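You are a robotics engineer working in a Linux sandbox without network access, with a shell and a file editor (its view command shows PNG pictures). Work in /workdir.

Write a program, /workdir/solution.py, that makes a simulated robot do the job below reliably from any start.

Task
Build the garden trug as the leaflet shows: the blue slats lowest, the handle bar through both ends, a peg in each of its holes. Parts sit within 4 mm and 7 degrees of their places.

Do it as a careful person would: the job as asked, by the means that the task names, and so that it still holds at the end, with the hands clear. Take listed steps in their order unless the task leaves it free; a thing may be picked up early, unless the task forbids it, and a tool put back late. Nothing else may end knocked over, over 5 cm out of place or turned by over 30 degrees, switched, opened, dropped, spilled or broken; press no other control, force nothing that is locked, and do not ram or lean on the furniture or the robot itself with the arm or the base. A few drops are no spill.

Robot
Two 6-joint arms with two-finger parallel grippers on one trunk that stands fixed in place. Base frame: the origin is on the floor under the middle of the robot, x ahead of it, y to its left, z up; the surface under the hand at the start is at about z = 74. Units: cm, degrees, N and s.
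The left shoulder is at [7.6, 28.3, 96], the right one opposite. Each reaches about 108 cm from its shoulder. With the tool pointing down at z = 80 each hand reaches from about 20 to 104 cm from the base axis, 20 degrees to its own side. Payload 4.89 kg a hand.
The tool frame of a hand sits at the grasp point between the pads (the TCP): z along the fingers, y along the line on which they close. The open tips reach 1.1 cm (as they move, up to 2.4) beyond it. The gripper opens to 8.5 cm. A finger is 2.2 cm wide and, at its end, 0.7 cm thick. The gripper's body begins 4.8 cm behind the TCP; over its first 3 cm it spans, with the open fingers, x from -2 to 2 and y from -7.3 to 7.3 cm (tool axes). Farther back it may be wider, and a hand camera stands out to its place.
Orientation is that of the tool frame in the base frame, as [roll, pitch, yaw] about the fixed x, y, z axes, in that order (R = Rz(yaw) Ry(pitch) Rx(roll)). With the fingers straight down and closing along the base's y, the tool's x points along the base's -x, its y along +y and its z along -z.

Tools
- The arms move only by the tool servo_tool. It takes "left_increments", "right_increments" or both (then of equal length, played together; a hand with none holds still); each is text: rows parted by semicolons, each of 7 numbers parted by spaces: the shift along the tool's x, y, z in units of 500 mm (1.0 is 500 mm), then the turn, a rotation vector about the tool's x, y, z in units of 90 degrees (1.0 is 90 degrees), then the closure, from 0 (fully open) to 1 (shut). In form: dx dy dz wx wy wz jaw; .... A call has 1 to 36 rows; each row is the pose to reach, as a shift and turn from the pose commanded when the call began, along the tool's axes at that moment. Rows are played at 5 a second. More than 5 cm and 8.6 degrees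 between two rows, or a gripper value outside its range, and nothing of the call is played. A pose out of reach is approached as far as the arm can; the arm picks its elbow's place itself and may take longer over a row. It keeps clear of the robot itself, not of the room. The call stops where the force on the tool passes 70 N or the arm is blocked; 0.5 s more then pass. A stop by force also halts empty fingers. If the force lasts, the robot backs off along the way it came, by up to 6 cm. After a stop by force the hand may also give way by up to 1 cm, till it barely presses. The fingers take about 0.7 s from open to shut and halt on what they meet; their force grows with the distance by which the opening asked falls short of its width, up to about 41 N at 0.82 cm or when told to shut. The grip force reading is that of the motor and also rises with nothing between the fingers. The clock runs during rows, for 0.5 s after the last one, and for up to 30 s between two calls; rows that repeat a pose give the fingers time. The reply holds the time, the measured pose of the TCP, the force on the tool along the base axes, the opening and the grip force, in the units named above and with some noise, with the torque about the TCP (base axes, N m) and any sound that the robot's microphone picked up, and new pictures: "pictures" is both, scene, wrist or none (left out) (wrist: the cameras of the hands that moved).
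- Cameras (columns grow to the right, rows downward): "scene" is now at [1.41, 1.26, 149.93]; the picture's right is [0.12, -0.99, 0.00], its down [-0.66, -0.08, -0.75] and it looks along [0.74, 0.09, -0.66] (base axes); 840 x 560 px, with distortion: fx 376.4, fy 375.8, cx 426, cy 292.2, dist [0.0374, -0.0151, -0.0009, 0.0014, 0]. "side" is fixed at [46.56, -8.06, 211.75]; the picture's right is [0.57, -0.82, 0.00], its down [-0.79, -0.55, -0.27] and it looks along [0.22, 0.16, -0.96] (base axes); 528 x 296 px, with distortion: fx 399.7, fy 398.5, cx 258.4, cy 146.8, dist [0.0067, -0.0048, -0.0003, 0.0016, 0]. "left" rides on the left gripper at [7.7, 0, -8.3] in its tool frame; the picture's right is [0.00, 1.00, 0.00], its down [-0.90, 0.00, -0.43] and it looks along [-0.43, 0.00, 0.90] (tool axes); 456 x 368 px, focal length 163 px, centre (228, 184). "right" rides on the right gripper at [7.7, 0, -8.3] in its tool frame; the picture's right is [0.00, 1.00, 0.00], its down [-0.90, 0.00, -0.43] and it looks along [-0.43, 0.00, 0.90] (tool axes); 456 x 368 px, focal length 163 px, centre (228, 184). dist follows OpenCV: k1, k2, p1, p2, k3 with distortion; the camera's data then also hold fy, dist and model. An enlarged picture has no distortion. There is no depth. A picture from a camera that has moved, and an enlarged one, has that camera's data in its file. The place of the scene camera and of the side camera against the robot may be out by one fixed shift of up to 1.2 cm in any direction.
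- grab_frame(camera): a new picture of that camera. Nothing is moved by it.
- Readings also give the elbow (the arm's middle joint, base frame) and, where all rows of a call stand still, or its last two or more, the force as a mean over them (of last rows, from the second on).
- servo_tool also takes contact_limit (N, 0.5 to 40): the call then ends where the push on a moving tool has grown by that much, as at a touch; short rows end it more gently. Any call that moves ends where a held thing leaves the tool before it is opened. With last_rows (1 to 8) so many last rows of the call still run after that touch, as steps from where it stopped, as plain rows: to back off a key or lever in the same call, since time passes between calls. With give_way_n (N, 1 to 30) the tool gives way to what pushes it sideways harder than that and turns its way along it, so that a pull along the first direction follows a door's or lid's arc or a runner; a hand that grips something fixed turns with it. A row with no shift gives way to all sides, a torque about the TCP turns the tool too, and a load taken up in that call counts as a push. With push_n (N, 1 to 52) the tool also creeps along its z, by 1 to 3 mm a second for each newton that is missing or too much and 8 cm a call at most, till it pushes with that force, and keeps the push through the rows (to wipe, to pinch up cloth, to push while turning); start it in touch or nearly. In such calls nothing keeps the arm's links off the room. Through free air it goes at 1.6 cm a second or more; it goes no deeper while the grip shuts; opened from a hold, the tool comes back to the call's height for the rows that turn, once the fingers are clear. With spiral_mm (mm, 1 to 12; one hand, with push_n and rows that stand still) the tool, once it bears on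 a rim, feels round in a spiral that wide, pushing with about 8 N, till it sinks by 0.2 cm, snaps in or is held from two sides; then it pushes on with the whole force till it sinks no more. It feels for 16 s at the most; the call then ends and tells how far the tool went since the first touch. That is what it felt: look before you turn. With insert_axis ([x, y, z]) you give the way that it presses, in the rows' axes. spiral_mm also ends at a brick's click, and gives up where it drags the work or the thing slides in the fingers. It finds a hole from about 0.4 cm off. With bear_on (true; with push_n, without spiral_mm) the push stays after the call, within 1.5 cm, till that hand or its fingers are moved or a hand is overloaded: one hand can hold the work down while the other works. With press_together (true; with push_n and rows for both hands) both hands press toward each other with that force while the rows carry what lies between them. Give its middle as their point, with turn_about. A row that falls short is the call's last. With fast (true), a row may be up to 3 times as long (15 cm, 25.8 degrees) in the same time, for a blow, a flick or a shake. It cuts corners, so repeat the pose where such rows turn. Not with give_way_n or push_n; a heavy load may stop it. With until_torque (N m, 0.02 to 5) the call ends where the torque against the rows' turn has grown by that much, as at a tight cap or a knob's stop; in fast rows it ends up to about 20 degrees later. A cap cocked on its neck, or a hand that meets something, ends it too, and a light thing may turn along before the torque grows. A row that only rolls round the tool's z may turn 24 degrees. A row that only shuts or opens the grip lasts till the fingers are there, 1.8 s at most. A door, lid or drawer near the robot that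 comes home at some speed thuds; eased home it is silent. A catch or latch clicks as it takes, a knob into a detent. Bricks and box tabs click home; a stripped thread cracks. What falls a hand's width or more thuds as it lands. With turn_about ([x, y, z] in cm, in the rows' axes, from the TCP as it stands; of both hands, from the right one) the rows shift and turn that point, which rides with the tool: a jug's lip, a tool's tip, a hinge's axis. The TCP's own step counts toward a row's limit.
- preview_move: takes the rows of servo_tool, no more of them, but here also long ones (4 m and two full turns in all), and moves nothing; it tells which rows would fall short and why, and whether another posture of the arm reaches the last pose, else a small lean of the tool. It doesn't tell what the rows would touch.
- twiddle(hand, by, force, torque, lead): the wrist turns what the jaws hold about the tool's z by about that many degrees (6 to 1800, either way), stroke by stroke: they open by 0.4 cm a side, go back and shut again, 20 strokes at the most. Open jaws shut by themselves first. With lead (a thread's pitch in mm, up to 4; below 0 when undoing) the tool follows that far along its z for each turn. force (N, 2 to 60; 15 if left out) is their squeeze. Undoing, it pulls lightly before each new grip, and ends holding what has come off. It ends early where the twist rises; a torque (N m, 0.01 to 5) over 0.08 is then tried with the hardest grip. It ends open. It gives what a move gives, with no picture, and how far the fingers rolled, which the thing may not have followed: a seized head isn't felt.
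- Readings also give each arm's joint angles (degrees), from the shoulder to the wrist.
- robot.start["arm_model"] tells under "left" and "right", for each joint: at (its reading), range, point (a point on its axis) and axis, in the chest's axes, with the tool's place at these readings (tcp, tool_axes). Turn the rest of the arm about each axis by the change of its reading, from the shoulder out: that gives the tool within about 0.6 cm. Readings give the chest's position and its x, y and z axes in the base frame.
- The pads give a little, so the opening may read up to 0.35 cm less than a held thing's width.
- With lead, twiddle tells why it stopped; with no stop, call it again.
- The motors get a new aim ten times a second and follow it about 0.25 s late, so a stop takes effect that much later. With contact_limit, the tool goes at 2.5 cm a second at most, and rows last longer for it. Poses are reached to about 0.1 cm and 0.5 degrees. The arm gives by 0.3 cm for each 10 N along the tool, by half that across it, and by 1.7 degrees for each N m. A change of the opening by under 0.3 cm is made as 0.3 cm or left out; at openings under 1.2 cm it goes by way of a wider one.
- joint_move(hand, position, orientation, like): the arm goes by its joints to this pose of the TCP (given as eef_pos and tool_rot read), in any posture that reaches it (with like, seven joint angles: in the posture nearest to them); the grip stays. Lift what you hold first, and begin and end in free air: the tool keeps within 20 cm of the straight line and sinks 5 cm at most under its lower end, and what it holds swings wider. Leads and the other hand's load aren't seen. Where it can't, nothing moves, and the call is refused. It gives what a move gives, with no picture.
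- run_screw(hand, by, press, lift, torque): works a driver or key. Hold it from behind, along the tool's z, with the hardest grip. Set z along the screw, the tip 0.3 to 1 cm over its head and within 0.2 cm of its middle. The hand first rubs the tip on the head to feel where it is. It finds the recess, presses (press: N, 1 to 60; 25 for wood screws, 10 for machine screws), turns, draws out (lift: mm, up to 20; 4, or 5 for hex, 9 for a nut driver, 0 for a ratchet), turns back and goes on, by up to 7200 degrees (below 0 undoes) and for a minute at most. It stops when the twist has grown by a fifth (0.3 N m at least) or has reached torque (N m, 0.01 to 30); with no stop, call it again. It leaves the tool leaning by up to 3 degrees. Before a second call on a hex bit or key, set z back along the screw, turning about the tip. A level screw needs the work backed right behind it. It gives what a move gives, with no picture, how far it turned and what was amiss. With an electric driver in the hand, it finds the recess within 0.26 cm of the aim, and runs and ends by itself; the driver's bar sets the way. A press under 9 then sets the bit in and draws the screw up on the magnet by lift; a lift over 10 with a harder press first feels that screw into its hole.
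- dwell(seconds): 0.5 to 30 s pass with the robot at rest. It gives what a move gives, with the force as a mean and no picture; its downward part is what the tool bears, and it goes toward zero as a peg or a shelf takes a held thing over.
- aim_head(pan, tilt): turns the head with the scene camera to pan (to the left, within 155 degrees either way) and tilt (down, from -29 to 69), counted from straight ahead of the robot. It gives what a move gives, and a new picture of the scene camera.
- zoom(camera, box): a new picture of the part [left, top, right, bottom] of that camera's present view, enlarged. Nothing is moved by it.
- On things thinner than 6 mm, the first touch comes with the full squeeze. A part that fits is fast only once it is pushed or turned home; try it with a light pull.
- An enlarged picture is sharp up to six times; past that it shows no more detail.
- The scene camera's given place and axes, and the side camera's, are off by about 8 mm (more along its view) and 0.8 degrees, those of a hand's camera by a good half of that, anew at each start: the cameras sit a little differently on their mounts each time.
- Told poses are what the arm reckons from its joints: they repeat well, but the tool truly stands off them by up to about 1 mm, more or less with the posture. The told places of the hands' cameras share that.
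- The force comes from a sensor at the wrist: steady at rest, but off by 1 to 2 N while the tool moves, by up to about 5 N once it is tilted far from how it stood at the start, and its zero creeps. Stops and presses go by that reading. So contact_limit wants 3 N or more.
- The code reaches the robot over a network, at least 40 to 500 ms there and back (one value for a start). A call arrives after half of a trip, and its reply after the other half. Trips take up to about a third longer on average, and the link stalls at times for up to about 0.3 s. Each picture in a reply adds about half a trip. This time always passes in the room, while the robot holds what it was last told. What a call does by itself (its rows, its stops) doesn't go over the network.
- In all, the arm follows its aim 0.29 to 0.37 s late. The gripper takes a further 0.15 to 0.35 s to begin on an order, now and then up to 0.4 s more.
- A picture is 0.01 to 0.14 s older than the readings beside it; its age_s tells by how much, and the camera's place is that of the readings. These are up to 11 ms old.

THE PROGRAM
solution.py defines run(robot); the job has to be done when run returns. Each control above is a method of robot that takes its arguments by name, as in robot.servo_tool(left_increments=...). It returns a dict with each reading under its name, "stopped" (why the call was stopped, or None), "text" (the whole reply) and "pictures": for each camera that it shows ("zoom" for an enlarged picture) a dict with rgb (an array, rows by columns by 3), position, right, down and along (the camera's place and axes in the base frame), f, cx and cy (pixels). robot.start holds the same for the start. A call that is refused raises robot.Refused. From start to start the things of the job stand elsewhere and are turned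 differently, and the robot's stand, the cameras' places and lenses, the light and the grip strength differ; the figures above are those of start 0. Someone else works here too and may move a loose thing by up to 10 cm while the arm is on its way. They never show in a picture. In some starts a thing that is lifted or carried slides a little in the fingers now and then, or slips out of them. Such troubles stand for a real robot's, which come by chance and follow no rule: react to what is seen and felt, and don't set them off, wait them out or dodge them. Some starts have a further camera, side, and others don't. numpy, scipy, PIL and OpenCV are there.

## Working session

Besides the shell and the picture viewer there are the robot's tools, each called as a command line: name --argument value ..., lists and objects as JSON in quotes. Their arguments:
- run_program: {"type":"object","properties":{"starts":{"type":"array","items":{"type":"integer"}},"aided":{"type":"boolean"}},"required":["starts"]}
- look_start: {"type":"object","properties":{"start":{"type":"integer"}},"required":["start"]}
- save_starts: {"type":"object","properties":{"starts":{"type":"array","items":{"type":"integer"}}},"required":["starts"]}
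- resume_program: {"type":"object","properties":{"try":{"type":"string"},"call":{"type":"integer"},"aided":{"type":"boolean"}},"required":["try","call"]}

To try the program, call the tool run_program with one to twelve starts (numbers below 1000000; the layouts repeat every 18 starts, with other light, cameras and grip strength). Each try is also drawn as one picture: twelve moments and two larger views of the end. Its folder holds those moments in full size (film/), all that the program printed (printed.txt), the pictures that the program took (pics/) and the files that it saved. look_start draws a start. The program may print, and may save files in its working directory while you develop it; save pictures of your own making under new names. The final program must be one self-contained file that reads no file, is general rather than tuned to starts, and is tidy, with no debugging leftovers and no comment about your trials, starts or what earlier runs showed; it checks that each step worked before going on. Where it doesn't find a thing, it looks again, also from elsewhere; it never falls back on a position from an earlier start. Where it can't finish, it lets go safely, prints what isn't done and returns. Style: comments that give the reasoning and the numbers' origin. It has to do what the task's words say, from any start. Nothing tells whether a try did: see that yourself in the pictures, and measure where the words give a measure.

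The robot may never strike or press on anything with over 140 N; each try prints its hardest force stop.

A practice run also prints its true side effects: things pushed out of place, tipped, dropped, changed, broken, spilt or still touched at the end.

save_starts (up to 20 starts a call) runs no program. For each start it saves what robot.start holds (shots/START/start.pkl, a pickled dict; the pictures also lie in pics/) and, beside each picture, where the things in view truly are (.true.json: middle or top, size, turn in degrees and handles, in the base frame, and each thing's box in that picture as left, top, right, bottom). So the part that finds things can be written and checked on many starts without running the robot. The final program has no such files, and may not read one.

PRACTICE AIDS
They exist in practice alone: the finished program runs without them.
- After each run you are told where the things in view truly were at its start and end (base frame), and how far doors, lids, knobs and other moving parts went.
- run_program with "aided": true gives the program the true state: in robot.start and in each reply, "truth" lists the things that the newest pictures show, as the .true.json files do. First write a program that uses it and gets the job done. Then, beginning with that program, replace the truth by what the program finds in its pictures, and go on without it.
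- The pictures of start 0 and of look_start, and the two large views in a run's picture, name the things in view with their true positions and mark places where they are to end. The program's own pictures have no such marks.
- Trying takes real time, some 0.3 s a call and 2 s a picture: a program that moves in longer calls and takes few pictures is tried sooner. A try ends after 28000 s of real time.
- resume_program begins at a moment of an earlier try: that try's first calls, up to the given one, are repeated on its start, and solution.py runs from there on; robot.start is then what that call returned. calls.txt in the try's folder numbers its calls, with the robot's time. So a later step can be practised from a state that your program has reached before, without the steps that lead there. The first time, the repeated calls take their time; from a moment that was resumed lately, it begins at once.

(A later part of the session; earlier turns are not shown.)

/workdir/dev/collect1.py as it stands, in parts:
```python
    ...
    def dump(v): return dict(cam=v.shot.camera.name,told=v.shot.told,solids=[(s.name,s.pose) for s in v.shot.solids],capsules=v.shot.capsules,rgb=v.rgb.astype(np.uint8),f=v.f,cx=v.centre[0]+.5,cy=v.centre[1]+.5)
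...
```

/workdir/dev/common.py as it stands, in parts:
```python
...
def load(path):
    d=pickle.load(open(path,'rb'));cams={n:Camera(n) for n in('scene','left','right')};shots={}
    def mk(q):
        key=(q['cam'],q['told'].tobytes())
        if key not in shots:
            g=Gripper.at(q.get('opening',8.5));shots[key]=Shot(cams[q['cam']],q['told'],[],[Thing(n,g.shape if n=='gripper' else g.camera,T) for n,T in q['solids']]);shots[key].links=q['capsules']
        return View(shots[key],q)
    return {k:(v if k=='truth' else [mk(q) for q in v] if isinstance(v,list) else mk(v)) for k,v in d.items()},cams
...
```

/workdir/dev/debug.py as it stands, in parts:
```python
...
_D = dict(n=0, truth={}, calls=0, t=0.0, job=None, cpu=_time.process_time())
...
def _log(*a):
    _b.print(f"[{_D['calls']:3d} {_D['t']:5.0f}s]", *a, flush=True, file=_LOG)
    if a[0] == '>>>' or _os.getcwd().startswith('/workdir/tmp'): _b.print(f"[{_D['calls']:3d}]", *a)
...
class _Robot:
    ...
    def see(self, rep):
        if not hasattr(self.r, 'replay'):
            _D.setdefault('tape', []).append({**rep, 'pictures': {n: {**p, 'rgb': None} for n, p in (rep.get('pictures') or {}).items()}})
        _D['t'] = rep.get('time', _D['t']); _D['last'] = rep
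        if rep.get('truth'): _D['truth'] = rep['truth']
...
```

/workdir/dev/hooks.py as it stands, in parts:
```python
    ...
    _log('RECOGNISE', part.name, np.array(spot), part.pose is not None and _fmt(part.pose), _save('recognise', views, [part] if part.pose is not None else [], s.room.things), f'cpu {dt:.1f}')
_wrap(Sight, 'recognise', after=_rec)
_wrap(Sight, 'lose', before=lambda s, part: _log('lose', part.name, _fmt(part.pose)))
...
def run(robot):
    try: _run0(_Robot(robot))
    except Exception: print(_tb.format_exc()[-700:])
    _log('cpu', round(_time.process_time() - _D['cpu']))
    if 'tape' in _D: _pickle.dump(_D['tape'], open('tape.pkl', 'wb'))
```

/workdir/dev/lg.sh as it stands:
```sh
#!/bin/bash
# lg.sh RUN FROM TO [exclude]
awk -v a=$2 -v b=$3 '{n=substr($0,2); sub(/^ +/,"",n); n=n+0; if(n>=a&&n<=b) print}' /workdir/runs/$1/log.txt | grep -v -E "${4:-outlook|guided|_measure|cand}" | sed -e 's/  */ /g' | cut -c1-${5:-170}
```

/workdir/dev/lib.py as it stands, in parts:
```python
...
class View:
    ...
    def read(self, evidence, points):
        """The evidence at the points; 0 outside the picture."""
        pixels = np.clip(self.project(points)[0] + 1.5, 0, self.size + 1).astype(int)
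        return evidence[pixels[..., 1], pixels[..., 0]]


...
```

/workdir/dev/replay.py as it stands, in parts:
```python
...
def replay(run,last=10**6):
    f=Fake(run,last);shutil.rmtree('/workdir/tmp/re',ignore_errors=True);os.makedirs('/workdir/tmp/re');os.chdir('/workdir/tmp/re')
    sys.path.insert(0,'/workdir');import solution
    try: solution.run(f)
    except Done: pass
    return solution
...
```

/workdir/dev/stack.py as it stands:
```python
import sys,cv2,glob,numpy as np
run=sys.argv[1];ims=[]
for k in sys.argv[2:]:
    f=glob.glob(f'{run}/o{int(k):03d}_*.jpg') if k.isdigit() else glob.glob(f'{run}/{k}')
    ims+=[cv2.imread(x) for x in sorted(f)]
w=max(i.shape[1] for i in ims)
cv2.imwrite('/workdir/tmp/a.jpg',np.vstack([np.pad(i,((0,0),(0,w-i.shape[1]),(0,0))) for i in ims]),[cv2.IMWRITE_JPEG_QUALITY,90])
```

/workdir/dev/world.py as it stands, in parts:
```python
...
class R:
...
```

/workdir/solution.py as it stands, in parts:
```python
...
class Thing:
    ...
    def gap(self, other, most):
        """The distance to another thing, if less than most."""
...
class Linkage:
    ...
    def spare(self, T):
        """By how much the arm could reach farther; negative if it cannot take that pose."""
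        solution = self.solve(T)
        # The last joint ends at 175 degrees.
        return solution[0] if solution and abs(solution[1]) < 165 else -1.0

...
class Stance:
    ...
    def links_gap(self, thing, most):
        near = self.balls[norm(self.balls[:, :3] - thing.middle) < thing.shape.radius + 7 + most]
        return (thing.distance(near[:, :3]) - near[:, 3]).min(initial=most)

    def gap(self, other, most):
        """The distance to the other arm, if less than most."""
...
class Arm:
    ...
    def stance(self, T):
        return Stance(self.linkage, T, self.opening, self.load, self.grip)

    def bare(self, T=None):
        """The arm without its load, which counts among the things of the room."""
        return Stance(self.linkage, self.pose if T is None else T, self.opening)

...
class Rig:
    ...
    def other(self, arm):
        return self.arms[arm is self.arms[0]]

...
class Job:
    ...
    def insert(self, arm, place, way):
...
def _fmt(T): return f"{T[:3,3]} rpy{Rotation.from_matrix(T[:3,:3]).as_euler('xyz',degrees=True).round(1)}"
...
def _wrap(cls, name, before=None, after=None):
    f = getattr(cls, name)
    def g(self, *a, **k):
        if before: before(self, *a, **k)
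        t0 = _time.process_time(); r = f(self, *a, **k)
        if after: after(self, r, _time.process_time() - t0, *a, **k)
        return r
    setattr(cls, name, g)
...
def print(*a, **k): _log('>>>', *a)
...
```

View /workdir/tmp/a.jpg

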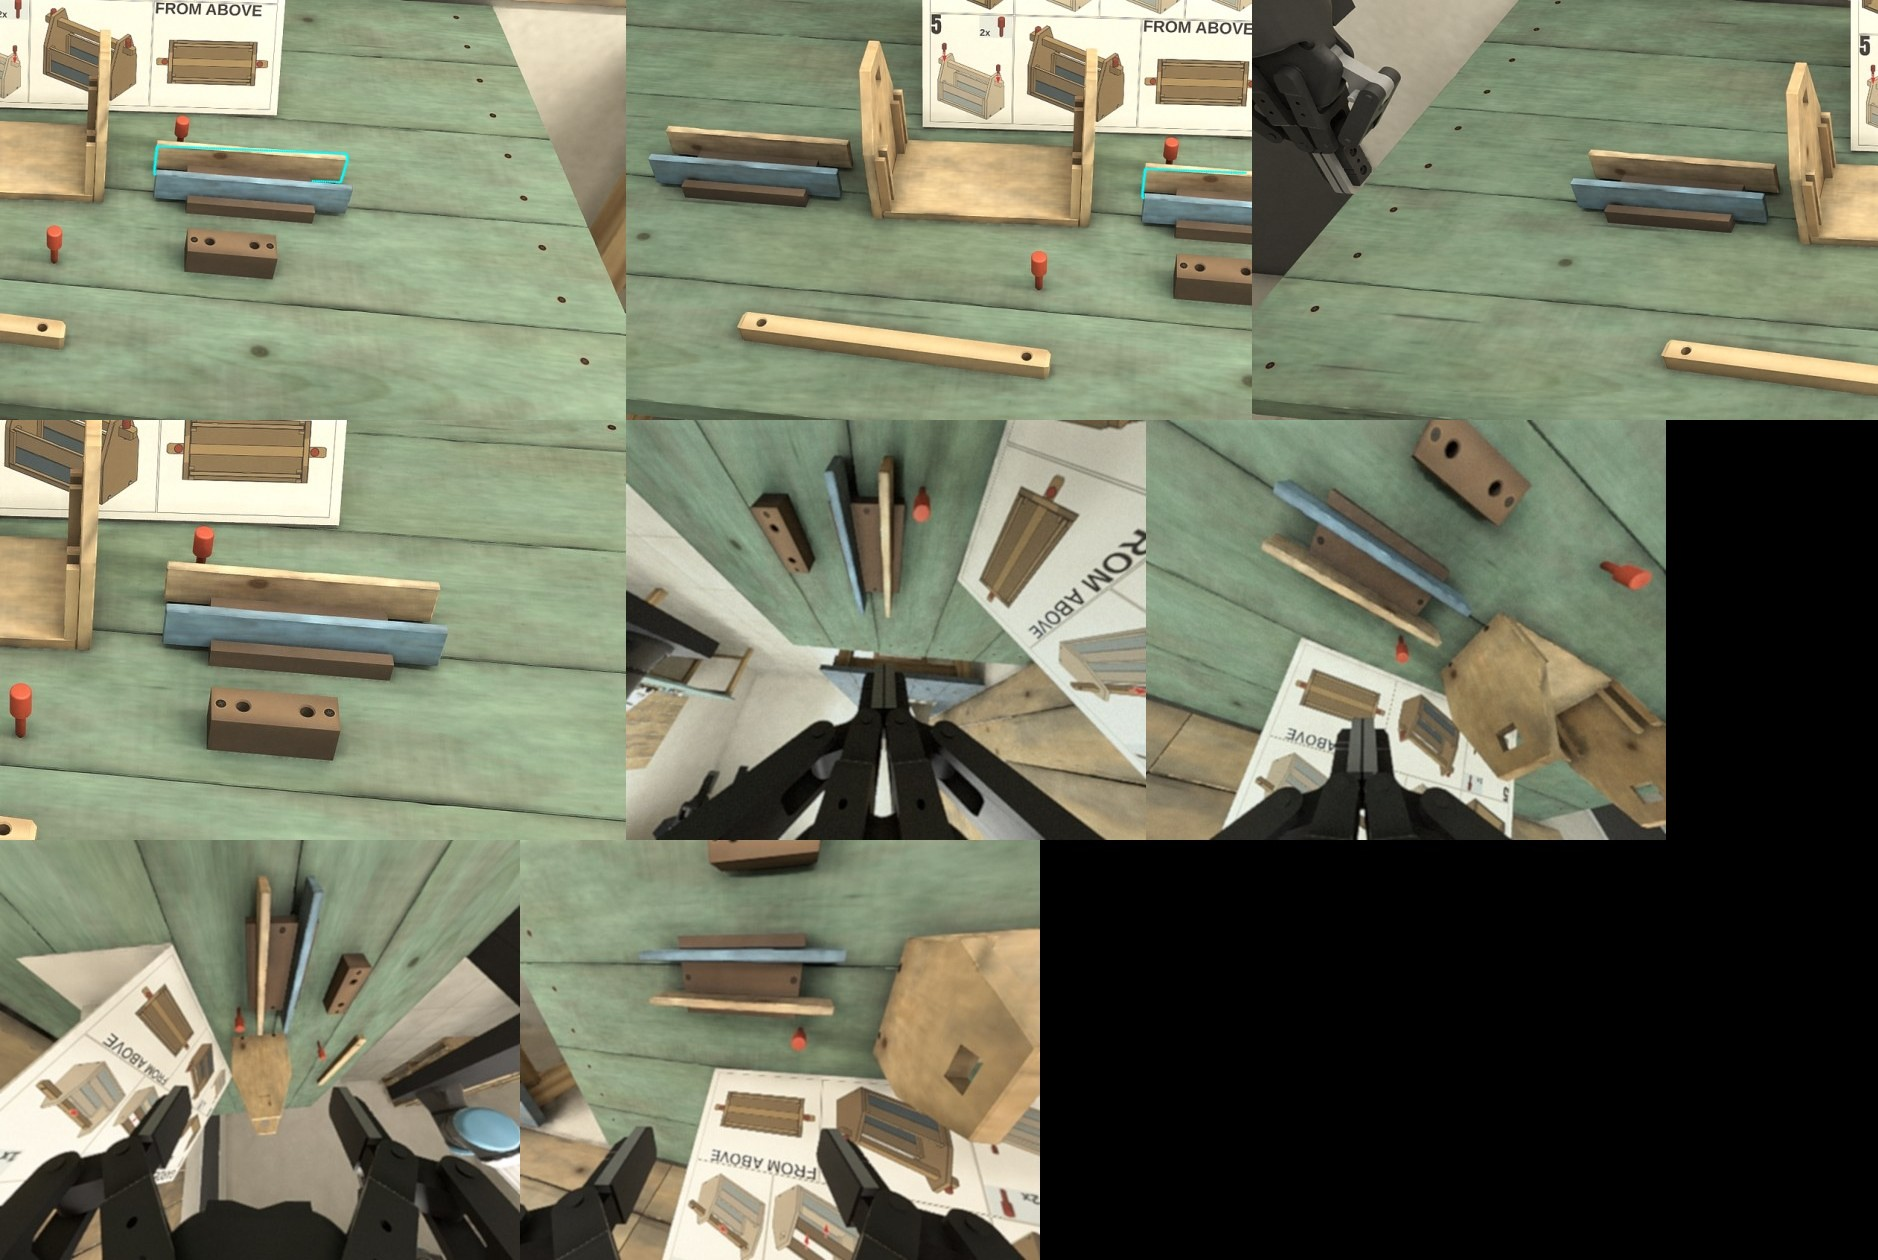

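```bash
cd /workdir && grep -B9 -A1 -E "RECOGNISE" runs/010_start5/log.txt | grep -E "cand|lack|RECOG" | awk '{n=substr($0,2); sub(/^ +/,"",n); n=n+0; if(n<=62||(n>=245&&n<=291)||(n>=495&&n<=530)) print}' | sed -e 's/  */ /g' | cut -c1-130 | head -60; cat > dev/t_route.py <<'E'
import sys; sys.path.insert(0,'/workdir/dev')
import replay,numpy as np
sys.path.insert(0,'/workdir')
import os;os.chdir('/workdir/tmp')
import solution as S
J={}
S._wrap(S.Job,'__init__',after=lambda s,*a:J.update(j=s))
def r(s,res,dt,arm,goal,*a,**k):
    if res is None:
        oth=[s.rig.other(arm).bare()]
        for T in (arm.aim,goal):
            st=arm.stance(T);print('END',S._fmt(T),arm.linkage.spare(T),s.gap(arm,st,oth),[(t.name,round(min(x.gap(t,2) for x in st.hand+st.load),2),round(st.links_gap(t,3),2)) for t in s.things],st.gap(oth[0],5))
        raise replay.Done
S._wrap(S.Room,'route',after=r)
os.chdir('/workdir');replay.replay(sys.argv[1],int(sys.argv[2]))
E
python3 dev/t_route.py runs/010_start4 206 2>&1 | tail -4 | cut -c1-700
```

```text
[ 61 184s] cand 0.39 [74.3 42.24 81.31] rpy[-0.3 0.5 89.4]
[ 61 184s] cand 0.69 [83.46 15.5 77.64] rpy[ 8.6 10.8 86.5]
[ 61 184s] cand 0.28 [73.68 15.72 77.31] rpy[ 8.6 3.3 92. ]
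[ 61 184s] cand 0.92 [74.58 42.44 76.59] rpy[-179.8 -0. -90. ]
[ 61 184s] cand 0.92 [74.58 42.44 76.59] rpy[ 0.2 -0. -90. ]
[ 61 184s] cand 0.92 [74.58 42.44 76.59] rpy[ 0.2 -0. -90. ]
[ 61 184s] cand 0.92 [74.58 42.44 76.59] rpy[ 0.2 -0. -90. ]
[ 61 184s] RECOGNISE blue slat [74.6 42.48] [74.58 42.44 76.59] rpy[-179.8 -0. -90. ] o017_recognise.jpg cpu 3.3
[254 864s] cand 0.46 [91.43 2.23 80.06] rpy[146.6 19.7 -95. ]
[254 864s] cand 0.54 [91.4 1.93 81.29] rpy[ 88.9 20.3 -91. ]
[254 864s] cand 0.39 [78.78 -4.15 93.04] rpy[ 78.4 -60.5 178.9]
[254 864s] cand 0.32 [77.44 -3.02 95.7 ] rpy[ -8.4 -58.4 -175.6]
[254 864s] cand 0.35 [78.84 -2.65 93.88] rpy[ 175.9 -55.4 -179.8]
[254 864s] cand 0.38 [91.92 1.94 81.16] rpy[18.8 -1.5 89.8]
[254 864s] cand 0.39 [92.05 1.9 80.97] rpy[23.8 -4.1 90.4]
[254 864s] cand 0.75 [ 94.04 -13.28 80.32] rpy[42.6 -5. 99.9]
[254 864s] cand 0.39 [92.02 1.92 81.36] rpy[25.2 -0.2 91.5]
[254 864s] RECOGNISE plain slat [87.67 16. ] False o036_recognise.jpg cpu 7.2
[267 924s] cand 0.72 [83.46 16.23 80.95] rpy[ 4.2 -1. 93.1]
[267 924s] cand 0.68 [73.95 15.65 81.48] rpy[-6.8 0.6 93.1]
[267 924s] cand 0.55 [92.35 -2.9 80.34] rpy[41.8 -1.7 94.3]
[267 924s] cand 0.56 [92.15 -2.91 80.45] rpy[31.4 -1.1 94.1]
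[267 924s] cand 0.46 [92.27 -2.92 80.37] rpy[38.4 -3. 94.9]
[267 924s] cand 0.4 [91.96 -2.8 80.94] rpy[153.2 9.5 95.4]
[267 924s] RECOGNISE plain slat [ 83.67 -12. ] [83.46 16.23 80.95] rpy[ 4.2 -1. 93.1] o037_recognise.jpg cpu 4.5
[279 980s] cand 0.94 [82.96 -4.73 76.58] rpy[ 0.2 -0.6 -11. ]
[279 980s] lack 0.222 [82.96 -4.73 76.58]
[279 980s] cand 0.93 [82.96 -4.74 76.57] rpy[ 0.1 -0.6 0.3]
[279 980s] lack 0.212 [82.96 -4.74 76.57]
[279 980s] cand 0.59 [82.8 -4.71 79.27] rpy[-178.6 5.8 -176.8]
[279 980s] cand 0.93 [82.96 -4.74 76.57] rpy[ 0.2 -0.5 -3.1]
[279 980s] lack 0.219 [82.96 -4.74 76.57]
[279 980s] RECOGNISE peg [83.01 -4.73] False o038_recognise.jpg cpu 2.1
[290 1021s] cand 0.79 [82.99 -4.72 76.81] rpy[ 2.7 -10.6 -18.7]
[290 1021s] lack 0.107 [82.99 -4.72 76.81]
[290 1021s] RECOGNISE peg [87.67 16. ] [82.99 -4.72 76.81] rpy[ 2.7 -10.6 -18.7] o039_recognise.jpg cpu 0.5
[507 1750s] cand 0.3 [64.46 -0.74 85.37] rpy[ -6.7 14.1 -48.2]
[507 1750s] cand 0.63 [79.33 3.3 89.86] rpy[-2.1 -0.2 94.2]
[507 1750s] cand 0.83 [77.99 28.91 89.69] rpy[ 1. 0.6 93.1]
[507 1750s] cand 0.44 [82.52 -4.58 78.56] rpy[-152.7 14. -128.2]
[507 1750s] cand 0.48 [82.35 -4.57 78.76] rpy[-171.2 28.4 -175.1]
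[507 1750s] cand 0.76 [83.36 -4.77 76.55] rpy[ -2.1 -12. 3.7]
[507 1750s] lack 0.22 [83.36 -4.77 76.55]
[507 1750s] cand 0.54 [83.33 -4.82 77.34] rpy[ 1.9 -29. -14.2]
[507 1750s] RECOGNISE peg [64.32 -0.66] False o060_recognise.jpg cpu 4.2
[518 1791s] cand 0.53 [82.64 -4.54 78.01] rpy[-170.3 24.6 179.2]
[518 1791s] cand 0.94 [83.02 -4.76 76.52] rpy[-1. -1.6 -1.3]
[518 1791s] lack 0.133 [83.02 -4.76 76.52]
[518 1791s] cand 0.47 [83.09 -4.62 77.46] rpy[ -5.2 -15.1 2.5]
[518 1791s] cand 0.78 [66.13 1.39 76.63] rpy[-176. 40.2 178.4]
[518 1791s] lack 0.056 [66.13 1.39 76.63]
[518 1791s] cand 0.62 [65.31 1.32 75.9 ] rpy[ 0.7 -11.1 -0.9]
[518 1791s] cand 0.62 [65.34 1.37 77.6 ] rpy[-175.2 33.5 -178.8]
[518 1791s] cand 0.61 [63.89 0.54 76.63] rpy[-64.6 47.7 -45.2]
[518 1791s] RECOGNISE peg [87.74 16.03] [66.13 1.39 76.63] rpy[-176. 40.2 178.4] o061_recognise.jpg cpu 4.6
[529 1832s] cand 0.5 [79.65 3.25 89.55] rpy[-3.4 2. 94.8]
[529 1832s] cand 0.14 [78.06 28.74 89.57] rpy[ 0.7 -1.2 93.4]
[529 1832s] cand 0.52 [82.65 -4.57 77.97] rpy[169.3 23.8 131.5]
[529 1832s] cand 0.5 [82.64 -4.59 77.98] rpy[-166.5 22.8 -176.1]
[529 1832s] cand 0.93 [83. -4.75 76.53] rpy[-0.9 -1.6 -1. ]
  File "/workdir/dev/replay.py", line 8, in __init__
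    s.run=os.path.abspath(run);s.tape=pickle.load(open(s.run+'/tape.pkl','rb'));s.k=0;s.last=min(last,len(s.tape)-1);s.start=s.get(0)
                                                  ~~~~^^^^^^^^^^^^^^^^^^^^^^^^
FileNotFoundError: [Errno 2] No such file or directory: '/workdir/runs/010_start4/tape.pkl'
```

```bash
cd /workdir && dev/lg.sh 010_start5 484 507 'outlook|guided|cand'; python3 dev/stack.py runs/010_start5 60
```

```text
[485 1682s] fit o059_confirm.jpg peg 0.99 d0.01 [64.23 8.32 76.55] rpy[ 0. -0. -15.8]
[488 1692s] took left 1.6 [ 0.9 1. -0.5]
[489 1695s] route left [[65.0, -2.0, 88.0], [80.0, 3.0, 98.0]] cpu 1.9
[490 1699s] STOP servo_tool stopped in row 9 (left hand): the held thing left the tool; the commanded pose is now the measured one [('left', [1.5, 0.4, -1.4], 0.0), ('rig
[490 1699s] lose peg [64.32 -0.66 85.17] rpy[ 0.3 0.3 -50.1]
[491 1702s] >>> Trouble: the peg slipped out of the left hand.
[507 1750s] lack 0.22 [83.36 -4.77 76.55]
[507 1750s] RECOGNISE peg [64.32 -0.66] False o060_recognise.jpg cpu 4.2
```

View /workdir/tmp/a.jpg

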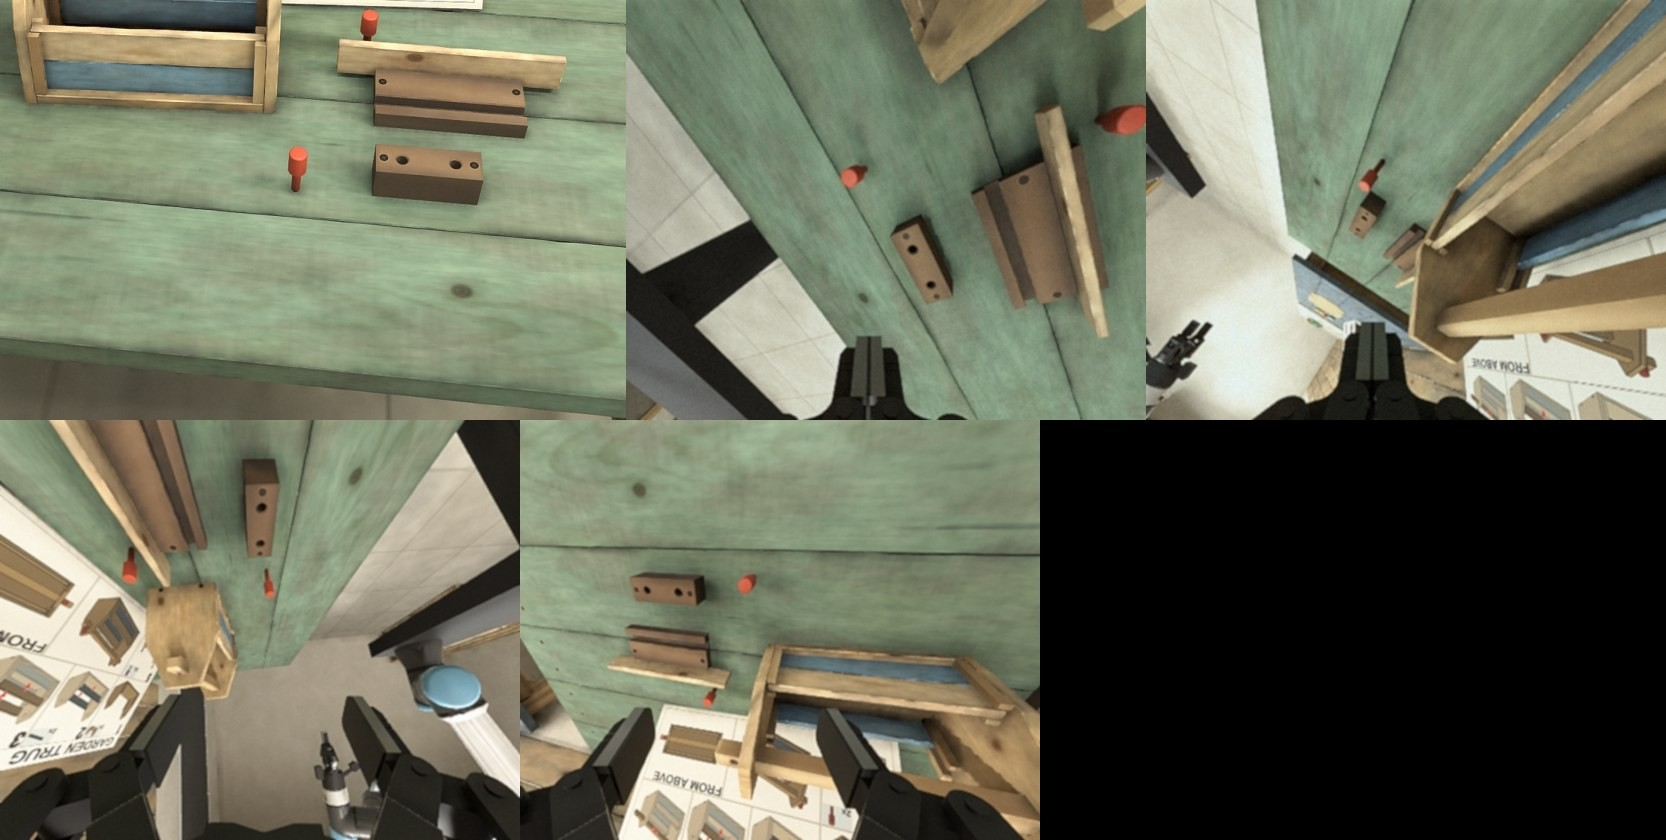

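```bash
cd /workdir/dev && python3 - <<'E'
s=open('debug.py').read()
s=s.replace('''        if not hasattr(self.r, 'replay'):
            _D.setdefault('tape', []).append({**rep, 'pictures': {n: {**p, 'rgb': None} for n, p in (rep.get('pictures') or {}).items()}})
''','')
s+='''
class _P(_pickle.Pickler):
    def persistent_id(self, o):
        if isinstance(o, Shape):
            for n, v in globals().items():
                if v is o: return ('shape', n)
        if isinstance(o, type) and globals().get(o.__name__) is o: return ('shape', o.__name__)
        if isinstance(o, _Robot): return ('robot', {k: v for k, v in o.start.items()})
def _dump(tag, **extra):
    _D['dumps'] = _D.get('dumps', 0) + 1
    if _D['dumps'] > 14: return
    for v in extra.get('views', ()): v.masks = None; v.__dict__.pop('rgb', None)
    import sys, types
    m = sys.modules.setdefault(__name__, types.ModuleType(__name__))
    for n, v in list(globals().items()):
        if isinstance(v, type) and not hasattr(m, n): setattr(m, n, v)
    try:
        with open(f"d{_D['calls']:04d}_{tag}.pkl", 'wb') as f: _P(f).dump(dict(job=_D['job'], **extra))
    except Exception as e: _log('dump failed', repr(e))
'''
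open('debug.py','w').write(s)
s=open('hooks.py').read()
s=s.replace("    if 'tape' in _D: _pickle.dump(_D['tape'], open('tape.pkl', 'wb'))\n","")
s=s.replace("_wrap(Sight, 'recognise', after=_rec)","_wrap(Sight, 'recognise', before=lambda s, part, views, spot, hints: _dump('rec', part=part, views=views, spot=spot, hints=hints), after=_rec)\n_wrap(Job, '__init__', after=lambda s, *a: _D.update(job=s))\n_wrap(Room, 'route', after=lambda s, r, dt, arm, goal, *a, **k: r is None and _dump('route', arm=arm, goal=goal))\n_wrap(Planner, 'pick_up', after=lambda s, r, dt, part: r[0] > 17 and _dump('pick', part=part, place=s.place))")
open('hooks.py','w').write(s)
s=open('world.py').read()
s+='''
class U(pickle.Unpickler):
    def persistent_load(s,p):
        if p[0]=='shape': return globals()[p[1]]
        r=R();r.start=p[1];return r
def undump(f): return U(open(glob.glob('/workdir/runs/'+f+'*.pkl')[0],'rb')).load()
def fmt(T): return f"{T[:3,3]} rpy{Rotation.from_matrix(T[:3,:3]).as_euler('xyz',degrees=True).round()}"
'''
open('world.py','w').write(s)
E
cd ..; dev/lg.sh 010_start18 78 135 'outlook|guided|_measure|measured' | head -50;  dev/lg.sh 010_start18 322 441 'outlook|guided|_measure|measured|cand' | head -70
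```

```text
[ 78 196s] route left [[70.0, -6.0, 83.0], [68.0, 5.0, 83.0], [76.0, 15.0, 92.0]] cpu 0.8
[ 79 202s] lose blue slat [67.67 -5.52 81.71] rpy[-0.2 -0.1 -4.4]
[ 80 204s] >>> Trouble: the blue slat slipped out of the left hand.
[ 96 251s] cand 0.46 [67.52 -5.53 81.68] rpy[ 0.2 2. -1.2]
[ 96 251s] cand 0.4 [76.86 18.65 75.81] rpy[ 3.1 -0.1 91.1]
[ 96 251s] cand 0.93 [67.86 -5.69 78.94] rpy[ -0.6 17.1 179.8]
[ 96 251s] cand 0.93 [67.86 -5.69 78.94] rpy[ -0.6 17.1 179.8]
[ 96 251s] cand 0.93 [67.86 -5.69 78.94] rpy[ -0.6 17.1 179.8]
[ 96 251s] cand 0.93 [67.86 -5.69 78.94] rpy[ -0.6 17.1 179.8]
[ 96 251s] RECOGNISE blue slat [67.67 -5.52] [67.86 -5.69 78.94] rpy[ -0.6 17.1 179.8] o018_recognise.jpg cpu 4.7
[ 96 251s] plan blue slat [67.86 -5.69 78.94] -> [75.99 17.27 77.07] 2.58 left fit [2. 0. 1.99] rpy[180. 0. 180.] direct cpu 0.3
[102 270s] fit o019_confirm.jpg blue slat 0.92 d1.10 [68.28 -5.75 78.39] rpy[ 0.9 -19.2 -0.1]
[102 270s] lose blue slat [68.28 -5.75 78.39] rpy[ 0.9 -19.2 -0.1]
[102 270s] >>> Trouble: the blue slat is not where it was.
[119 320s] cand 0.94 [67.89 -5.69 78.95] rpy[ 0.6 -17.1 -0.2]
[119 320s] cand 0.42 [76.89 20.85 75.58] rpy[ 9.1 0.5 90.7]
[119 320s] cand 0.94 [67.89 -5.69 78.95] rpy[ -0.6 17.1 179.8]
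[119 320s] cand 0.94 [67.89 -5.69 78.95] rpy[ -0.6 17.1 179.8]
[119 320s] cand 0.94 [67.89 -5.69 78.95] rpy[ -0.6 17.1 179.8]
[119 320s] cand 0.94 [67.89 -5.69 78.95] rpy[ -0.6 17.1 179.8]
[119 320s] RECOGNISE blue slat [68.28 -5.75] [67.89 -5.69 78.95] rpy[ -0.6 17.1 179.8] o020_recognise.jpg cpu 5.2
[119 320s] plan blue slat [67.89 -5.69 78.95] -> [76. 17.27 77.06] 2.58 left fit [2. 0. 1.99] rpy[180. 0. 180.] direct cpu 0.3
[125 338s] fit o021_confirm.jpg blue slat 0.91 d0.96 [68.23 -5.74 78.45] rpy[ 0.9 -19. -0.1]
[128 347s] took left 0.92 [0.2 1.8 0.8]
[129 350s] route left [[63.0, 5.0, 86.0], [76.0, 15.0, 92.0]] cpu 0.3
[323 746s] took left 1.6 [-2. -0.1 0.6]
[324 748s] lose peg [90.6 7.9 81.06] rpy[-0. -0. 75.]
[325 750s] >>> Trouble: the peg slipped out of the left hand.
[341 793s] RECOGNISE peg [90.6 7.9] [90.55 7.94 76.59] rpy[ 1.4 -1. -4.2] o046_recognise.jpg cpu 2.1
[341 793s] plan peg [90.55 7.94 76.59] -> [80.25 4.19 89.57] 8.87 left fit [0.5 0. 3.1] rpy[180. 0. 180.] direct cpu 1.3
[347 809s] fit o047_confirm.jpg peg 0.99 d0.12 [90.55 7.93 76.5 ] rpy[ 0. -0.4 44.8]
[350 817s] took left 1.56 [-0.7 0.6 0.3]
[351 820s] route left [[85.0, 6.0, 98.0], [80.0, 4.0, 103.0], [80.0, 4.0, 98.0]] cpu 0.5
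[378 858s] fit o051_confirm.jpg peg 0.98 d0.02 [80.24 4.19 89.56] rpy[ 0.5 0. -92. ]
[378 858s] SEATED peg [ 0.01 -0. 0.01 0.33 0.07 0. ]
[383 869s] fit o052_confirm.jpg blue slat 0.00 d0.00 [85.41 16.87 77.12] rpy[-0.3 -0. 88.7]
[383 869s] lose blue slat [85.41 16.87 77.12] rpy[-0.3 -0. 88.7]
[383 869s] fit o053_confirm.jpg blue slat 0.00 d0.00 [75.87 17.29 77. ] rpy[ 3.3 -0. 88.3]
[383 869s] lose blue slat [75.87 17.29 77. ] rpy[ 3.3 -0. 88.3]
[383 869s] fit o054_confirm.jpg peg 0.80 d0.03 [80.23 4.21 89.52] rpy[-0.9 -0.2 88.4]
[386 869s] fit o055_confirm.jpg frame 0.79 d0.03 [80.71 17.13 73.99] rpy[-0.3 -0. 88.4]
[386 869s] lack 0.138 [80.71 17.13 73.99]
[389 869s] fit o056_check_frame.jpg frame 0.23 d0.23 [79.93 17.91 73.97] rpy[-0. 0. 62.8]
[389 869s] fit o057_check_frame.jpg frame 0.80 d0.50 [80.7 17.13 73.96] rpy[-0. 0. 88.4]
[402 922s] RECOGNISE blue slat [85.41 16.87] [85.45 17.23 76.92] rpy[-1.7 1.5 89.8] o058_recognise.jpg cpu 1.1
[413 953s] RECOGNISE blue slat [75.87 17.29] [76.05 17.29 77.07] rpy[ 2.8 0. 88.3] o059_recognise.jpg cpu 3.3
[413 953s] SEATED blue slat [ 0.23 -0.05 -0.14 -1.68 1.47 1.41]
[416 953s] fit o060_confirm.jpg blue slat 0.00 d0.00 [76.05 17.29 77.07] rpy[ 2.8 0. 88.3]
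[416 953s] lose blue slat [76.05 17.29 77.07] rpy[ 2.8 0. 88.3]
[427 988s] RECOGNISE blue slat [76.05 17.29] [76.19 17.27 77.05] rpy[ 7.8 0.7 88. ] o061_recognise.jpg cpu 3.1
[427 988s] plan blue slat [76.19 17.27 77.05] -> [75.99 17.28 77.05] inf cpu 0.3
[427 988s] lose blue slat [76.19 17.27 77.05] rpy[ 7.8 0.7 88. ]
[427 988s] >>> Trouble: no hand can get at the blue slat.
[441 1022s] RECOGNISE blue slat [76.19 17.27] [76.14 17.26 77.04] rpy[ 4.9 0.1 88.3] o062_recognise.jpg cpu 3.2
[441 1022s] SEATED blue slat [-0. -0.16 0. 4.99 0.06 -0.15]
[441 1022s] cpu 122
```

```bash
cd /workdir; ls; ls src dev runs; wc -l src/*.py dev/*.py; cat dev/build.sh
```

```text
dev
pics
runs
shots
solution.py
src
start0
tmp
dev:
build.sh
cal0.py
cal1.py
collect1.py
colstat.py
common.py
debug.py
ed.py
explore1.py
geo_fit.py
geo_fit2.py
hooks.py
lg.sh
lib.py
only_bar.py
replay.py
servo_test.py
show.sh
stack.py
t_body.py
t_dbg.py
t_det.py
t_lost.py
t_mask.py
t_plan.py
t_route.py
t_show.py
world.py

runs:
002_start0
003_start0
004_start1
004_start10
004_start13
004_start15
004_start2
004_start9
005_start0
006_start0
007_start0
008_start2
008_start4
008_start5
008_start6
009_start0
009_start2
009_start4
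009_start5
009_start6
009_start7
010_start18
010_start20
010_start4
010_start5

src:
a_geometry.py
b_body.py
c_vision.py
d_arms.py
e_room.py
f_sight.py
g_plan.py
h_job.py
   331 src/a_geometry.py
   155 src/b_body.py
   433 src/c_vision.py
   149 src/d_arms.py
   194 src/e_room.py
   309 src/f_sight.py
   302 src/g_plan.py
   309 src/h_job.py
    49 dev/cal0.py
    58 dev/cal1.py
    28 dev/collect1.py
    23 dev/colstat.py
    31 dev/common.py
    83 dev/debug.py
     7 dev/ed.py
    51 dev/explore1.py
   127 dev/geo_fit.py
    18 dev/geo_fit2.py
    36 dev/hooks.py
  2182 dev/lib.py
     2 dev/only_bar.py
    26 dev/replay.py
    25 dev/servo_test.py
     7 dev/stack.py
    33 dev/t_body.py
     8 dev/t_dbg.py
    25 dev/t_det.py
    17 dev/t_lost.py
     7 dev/t_mask.py
    25 dev/t_plan.py
    15 dev/t_route.py
     8 dev/t_show.py
    31 dev/world.py
  5104 total
#!/bin/bash
# usage: build.sh [extra files]  -> lib.py (library only) and solution.py
cd /workdir; cat src/[a-z]_*.py > dev/lib.py; cat dev/lib.py "$@" > solution.py
```

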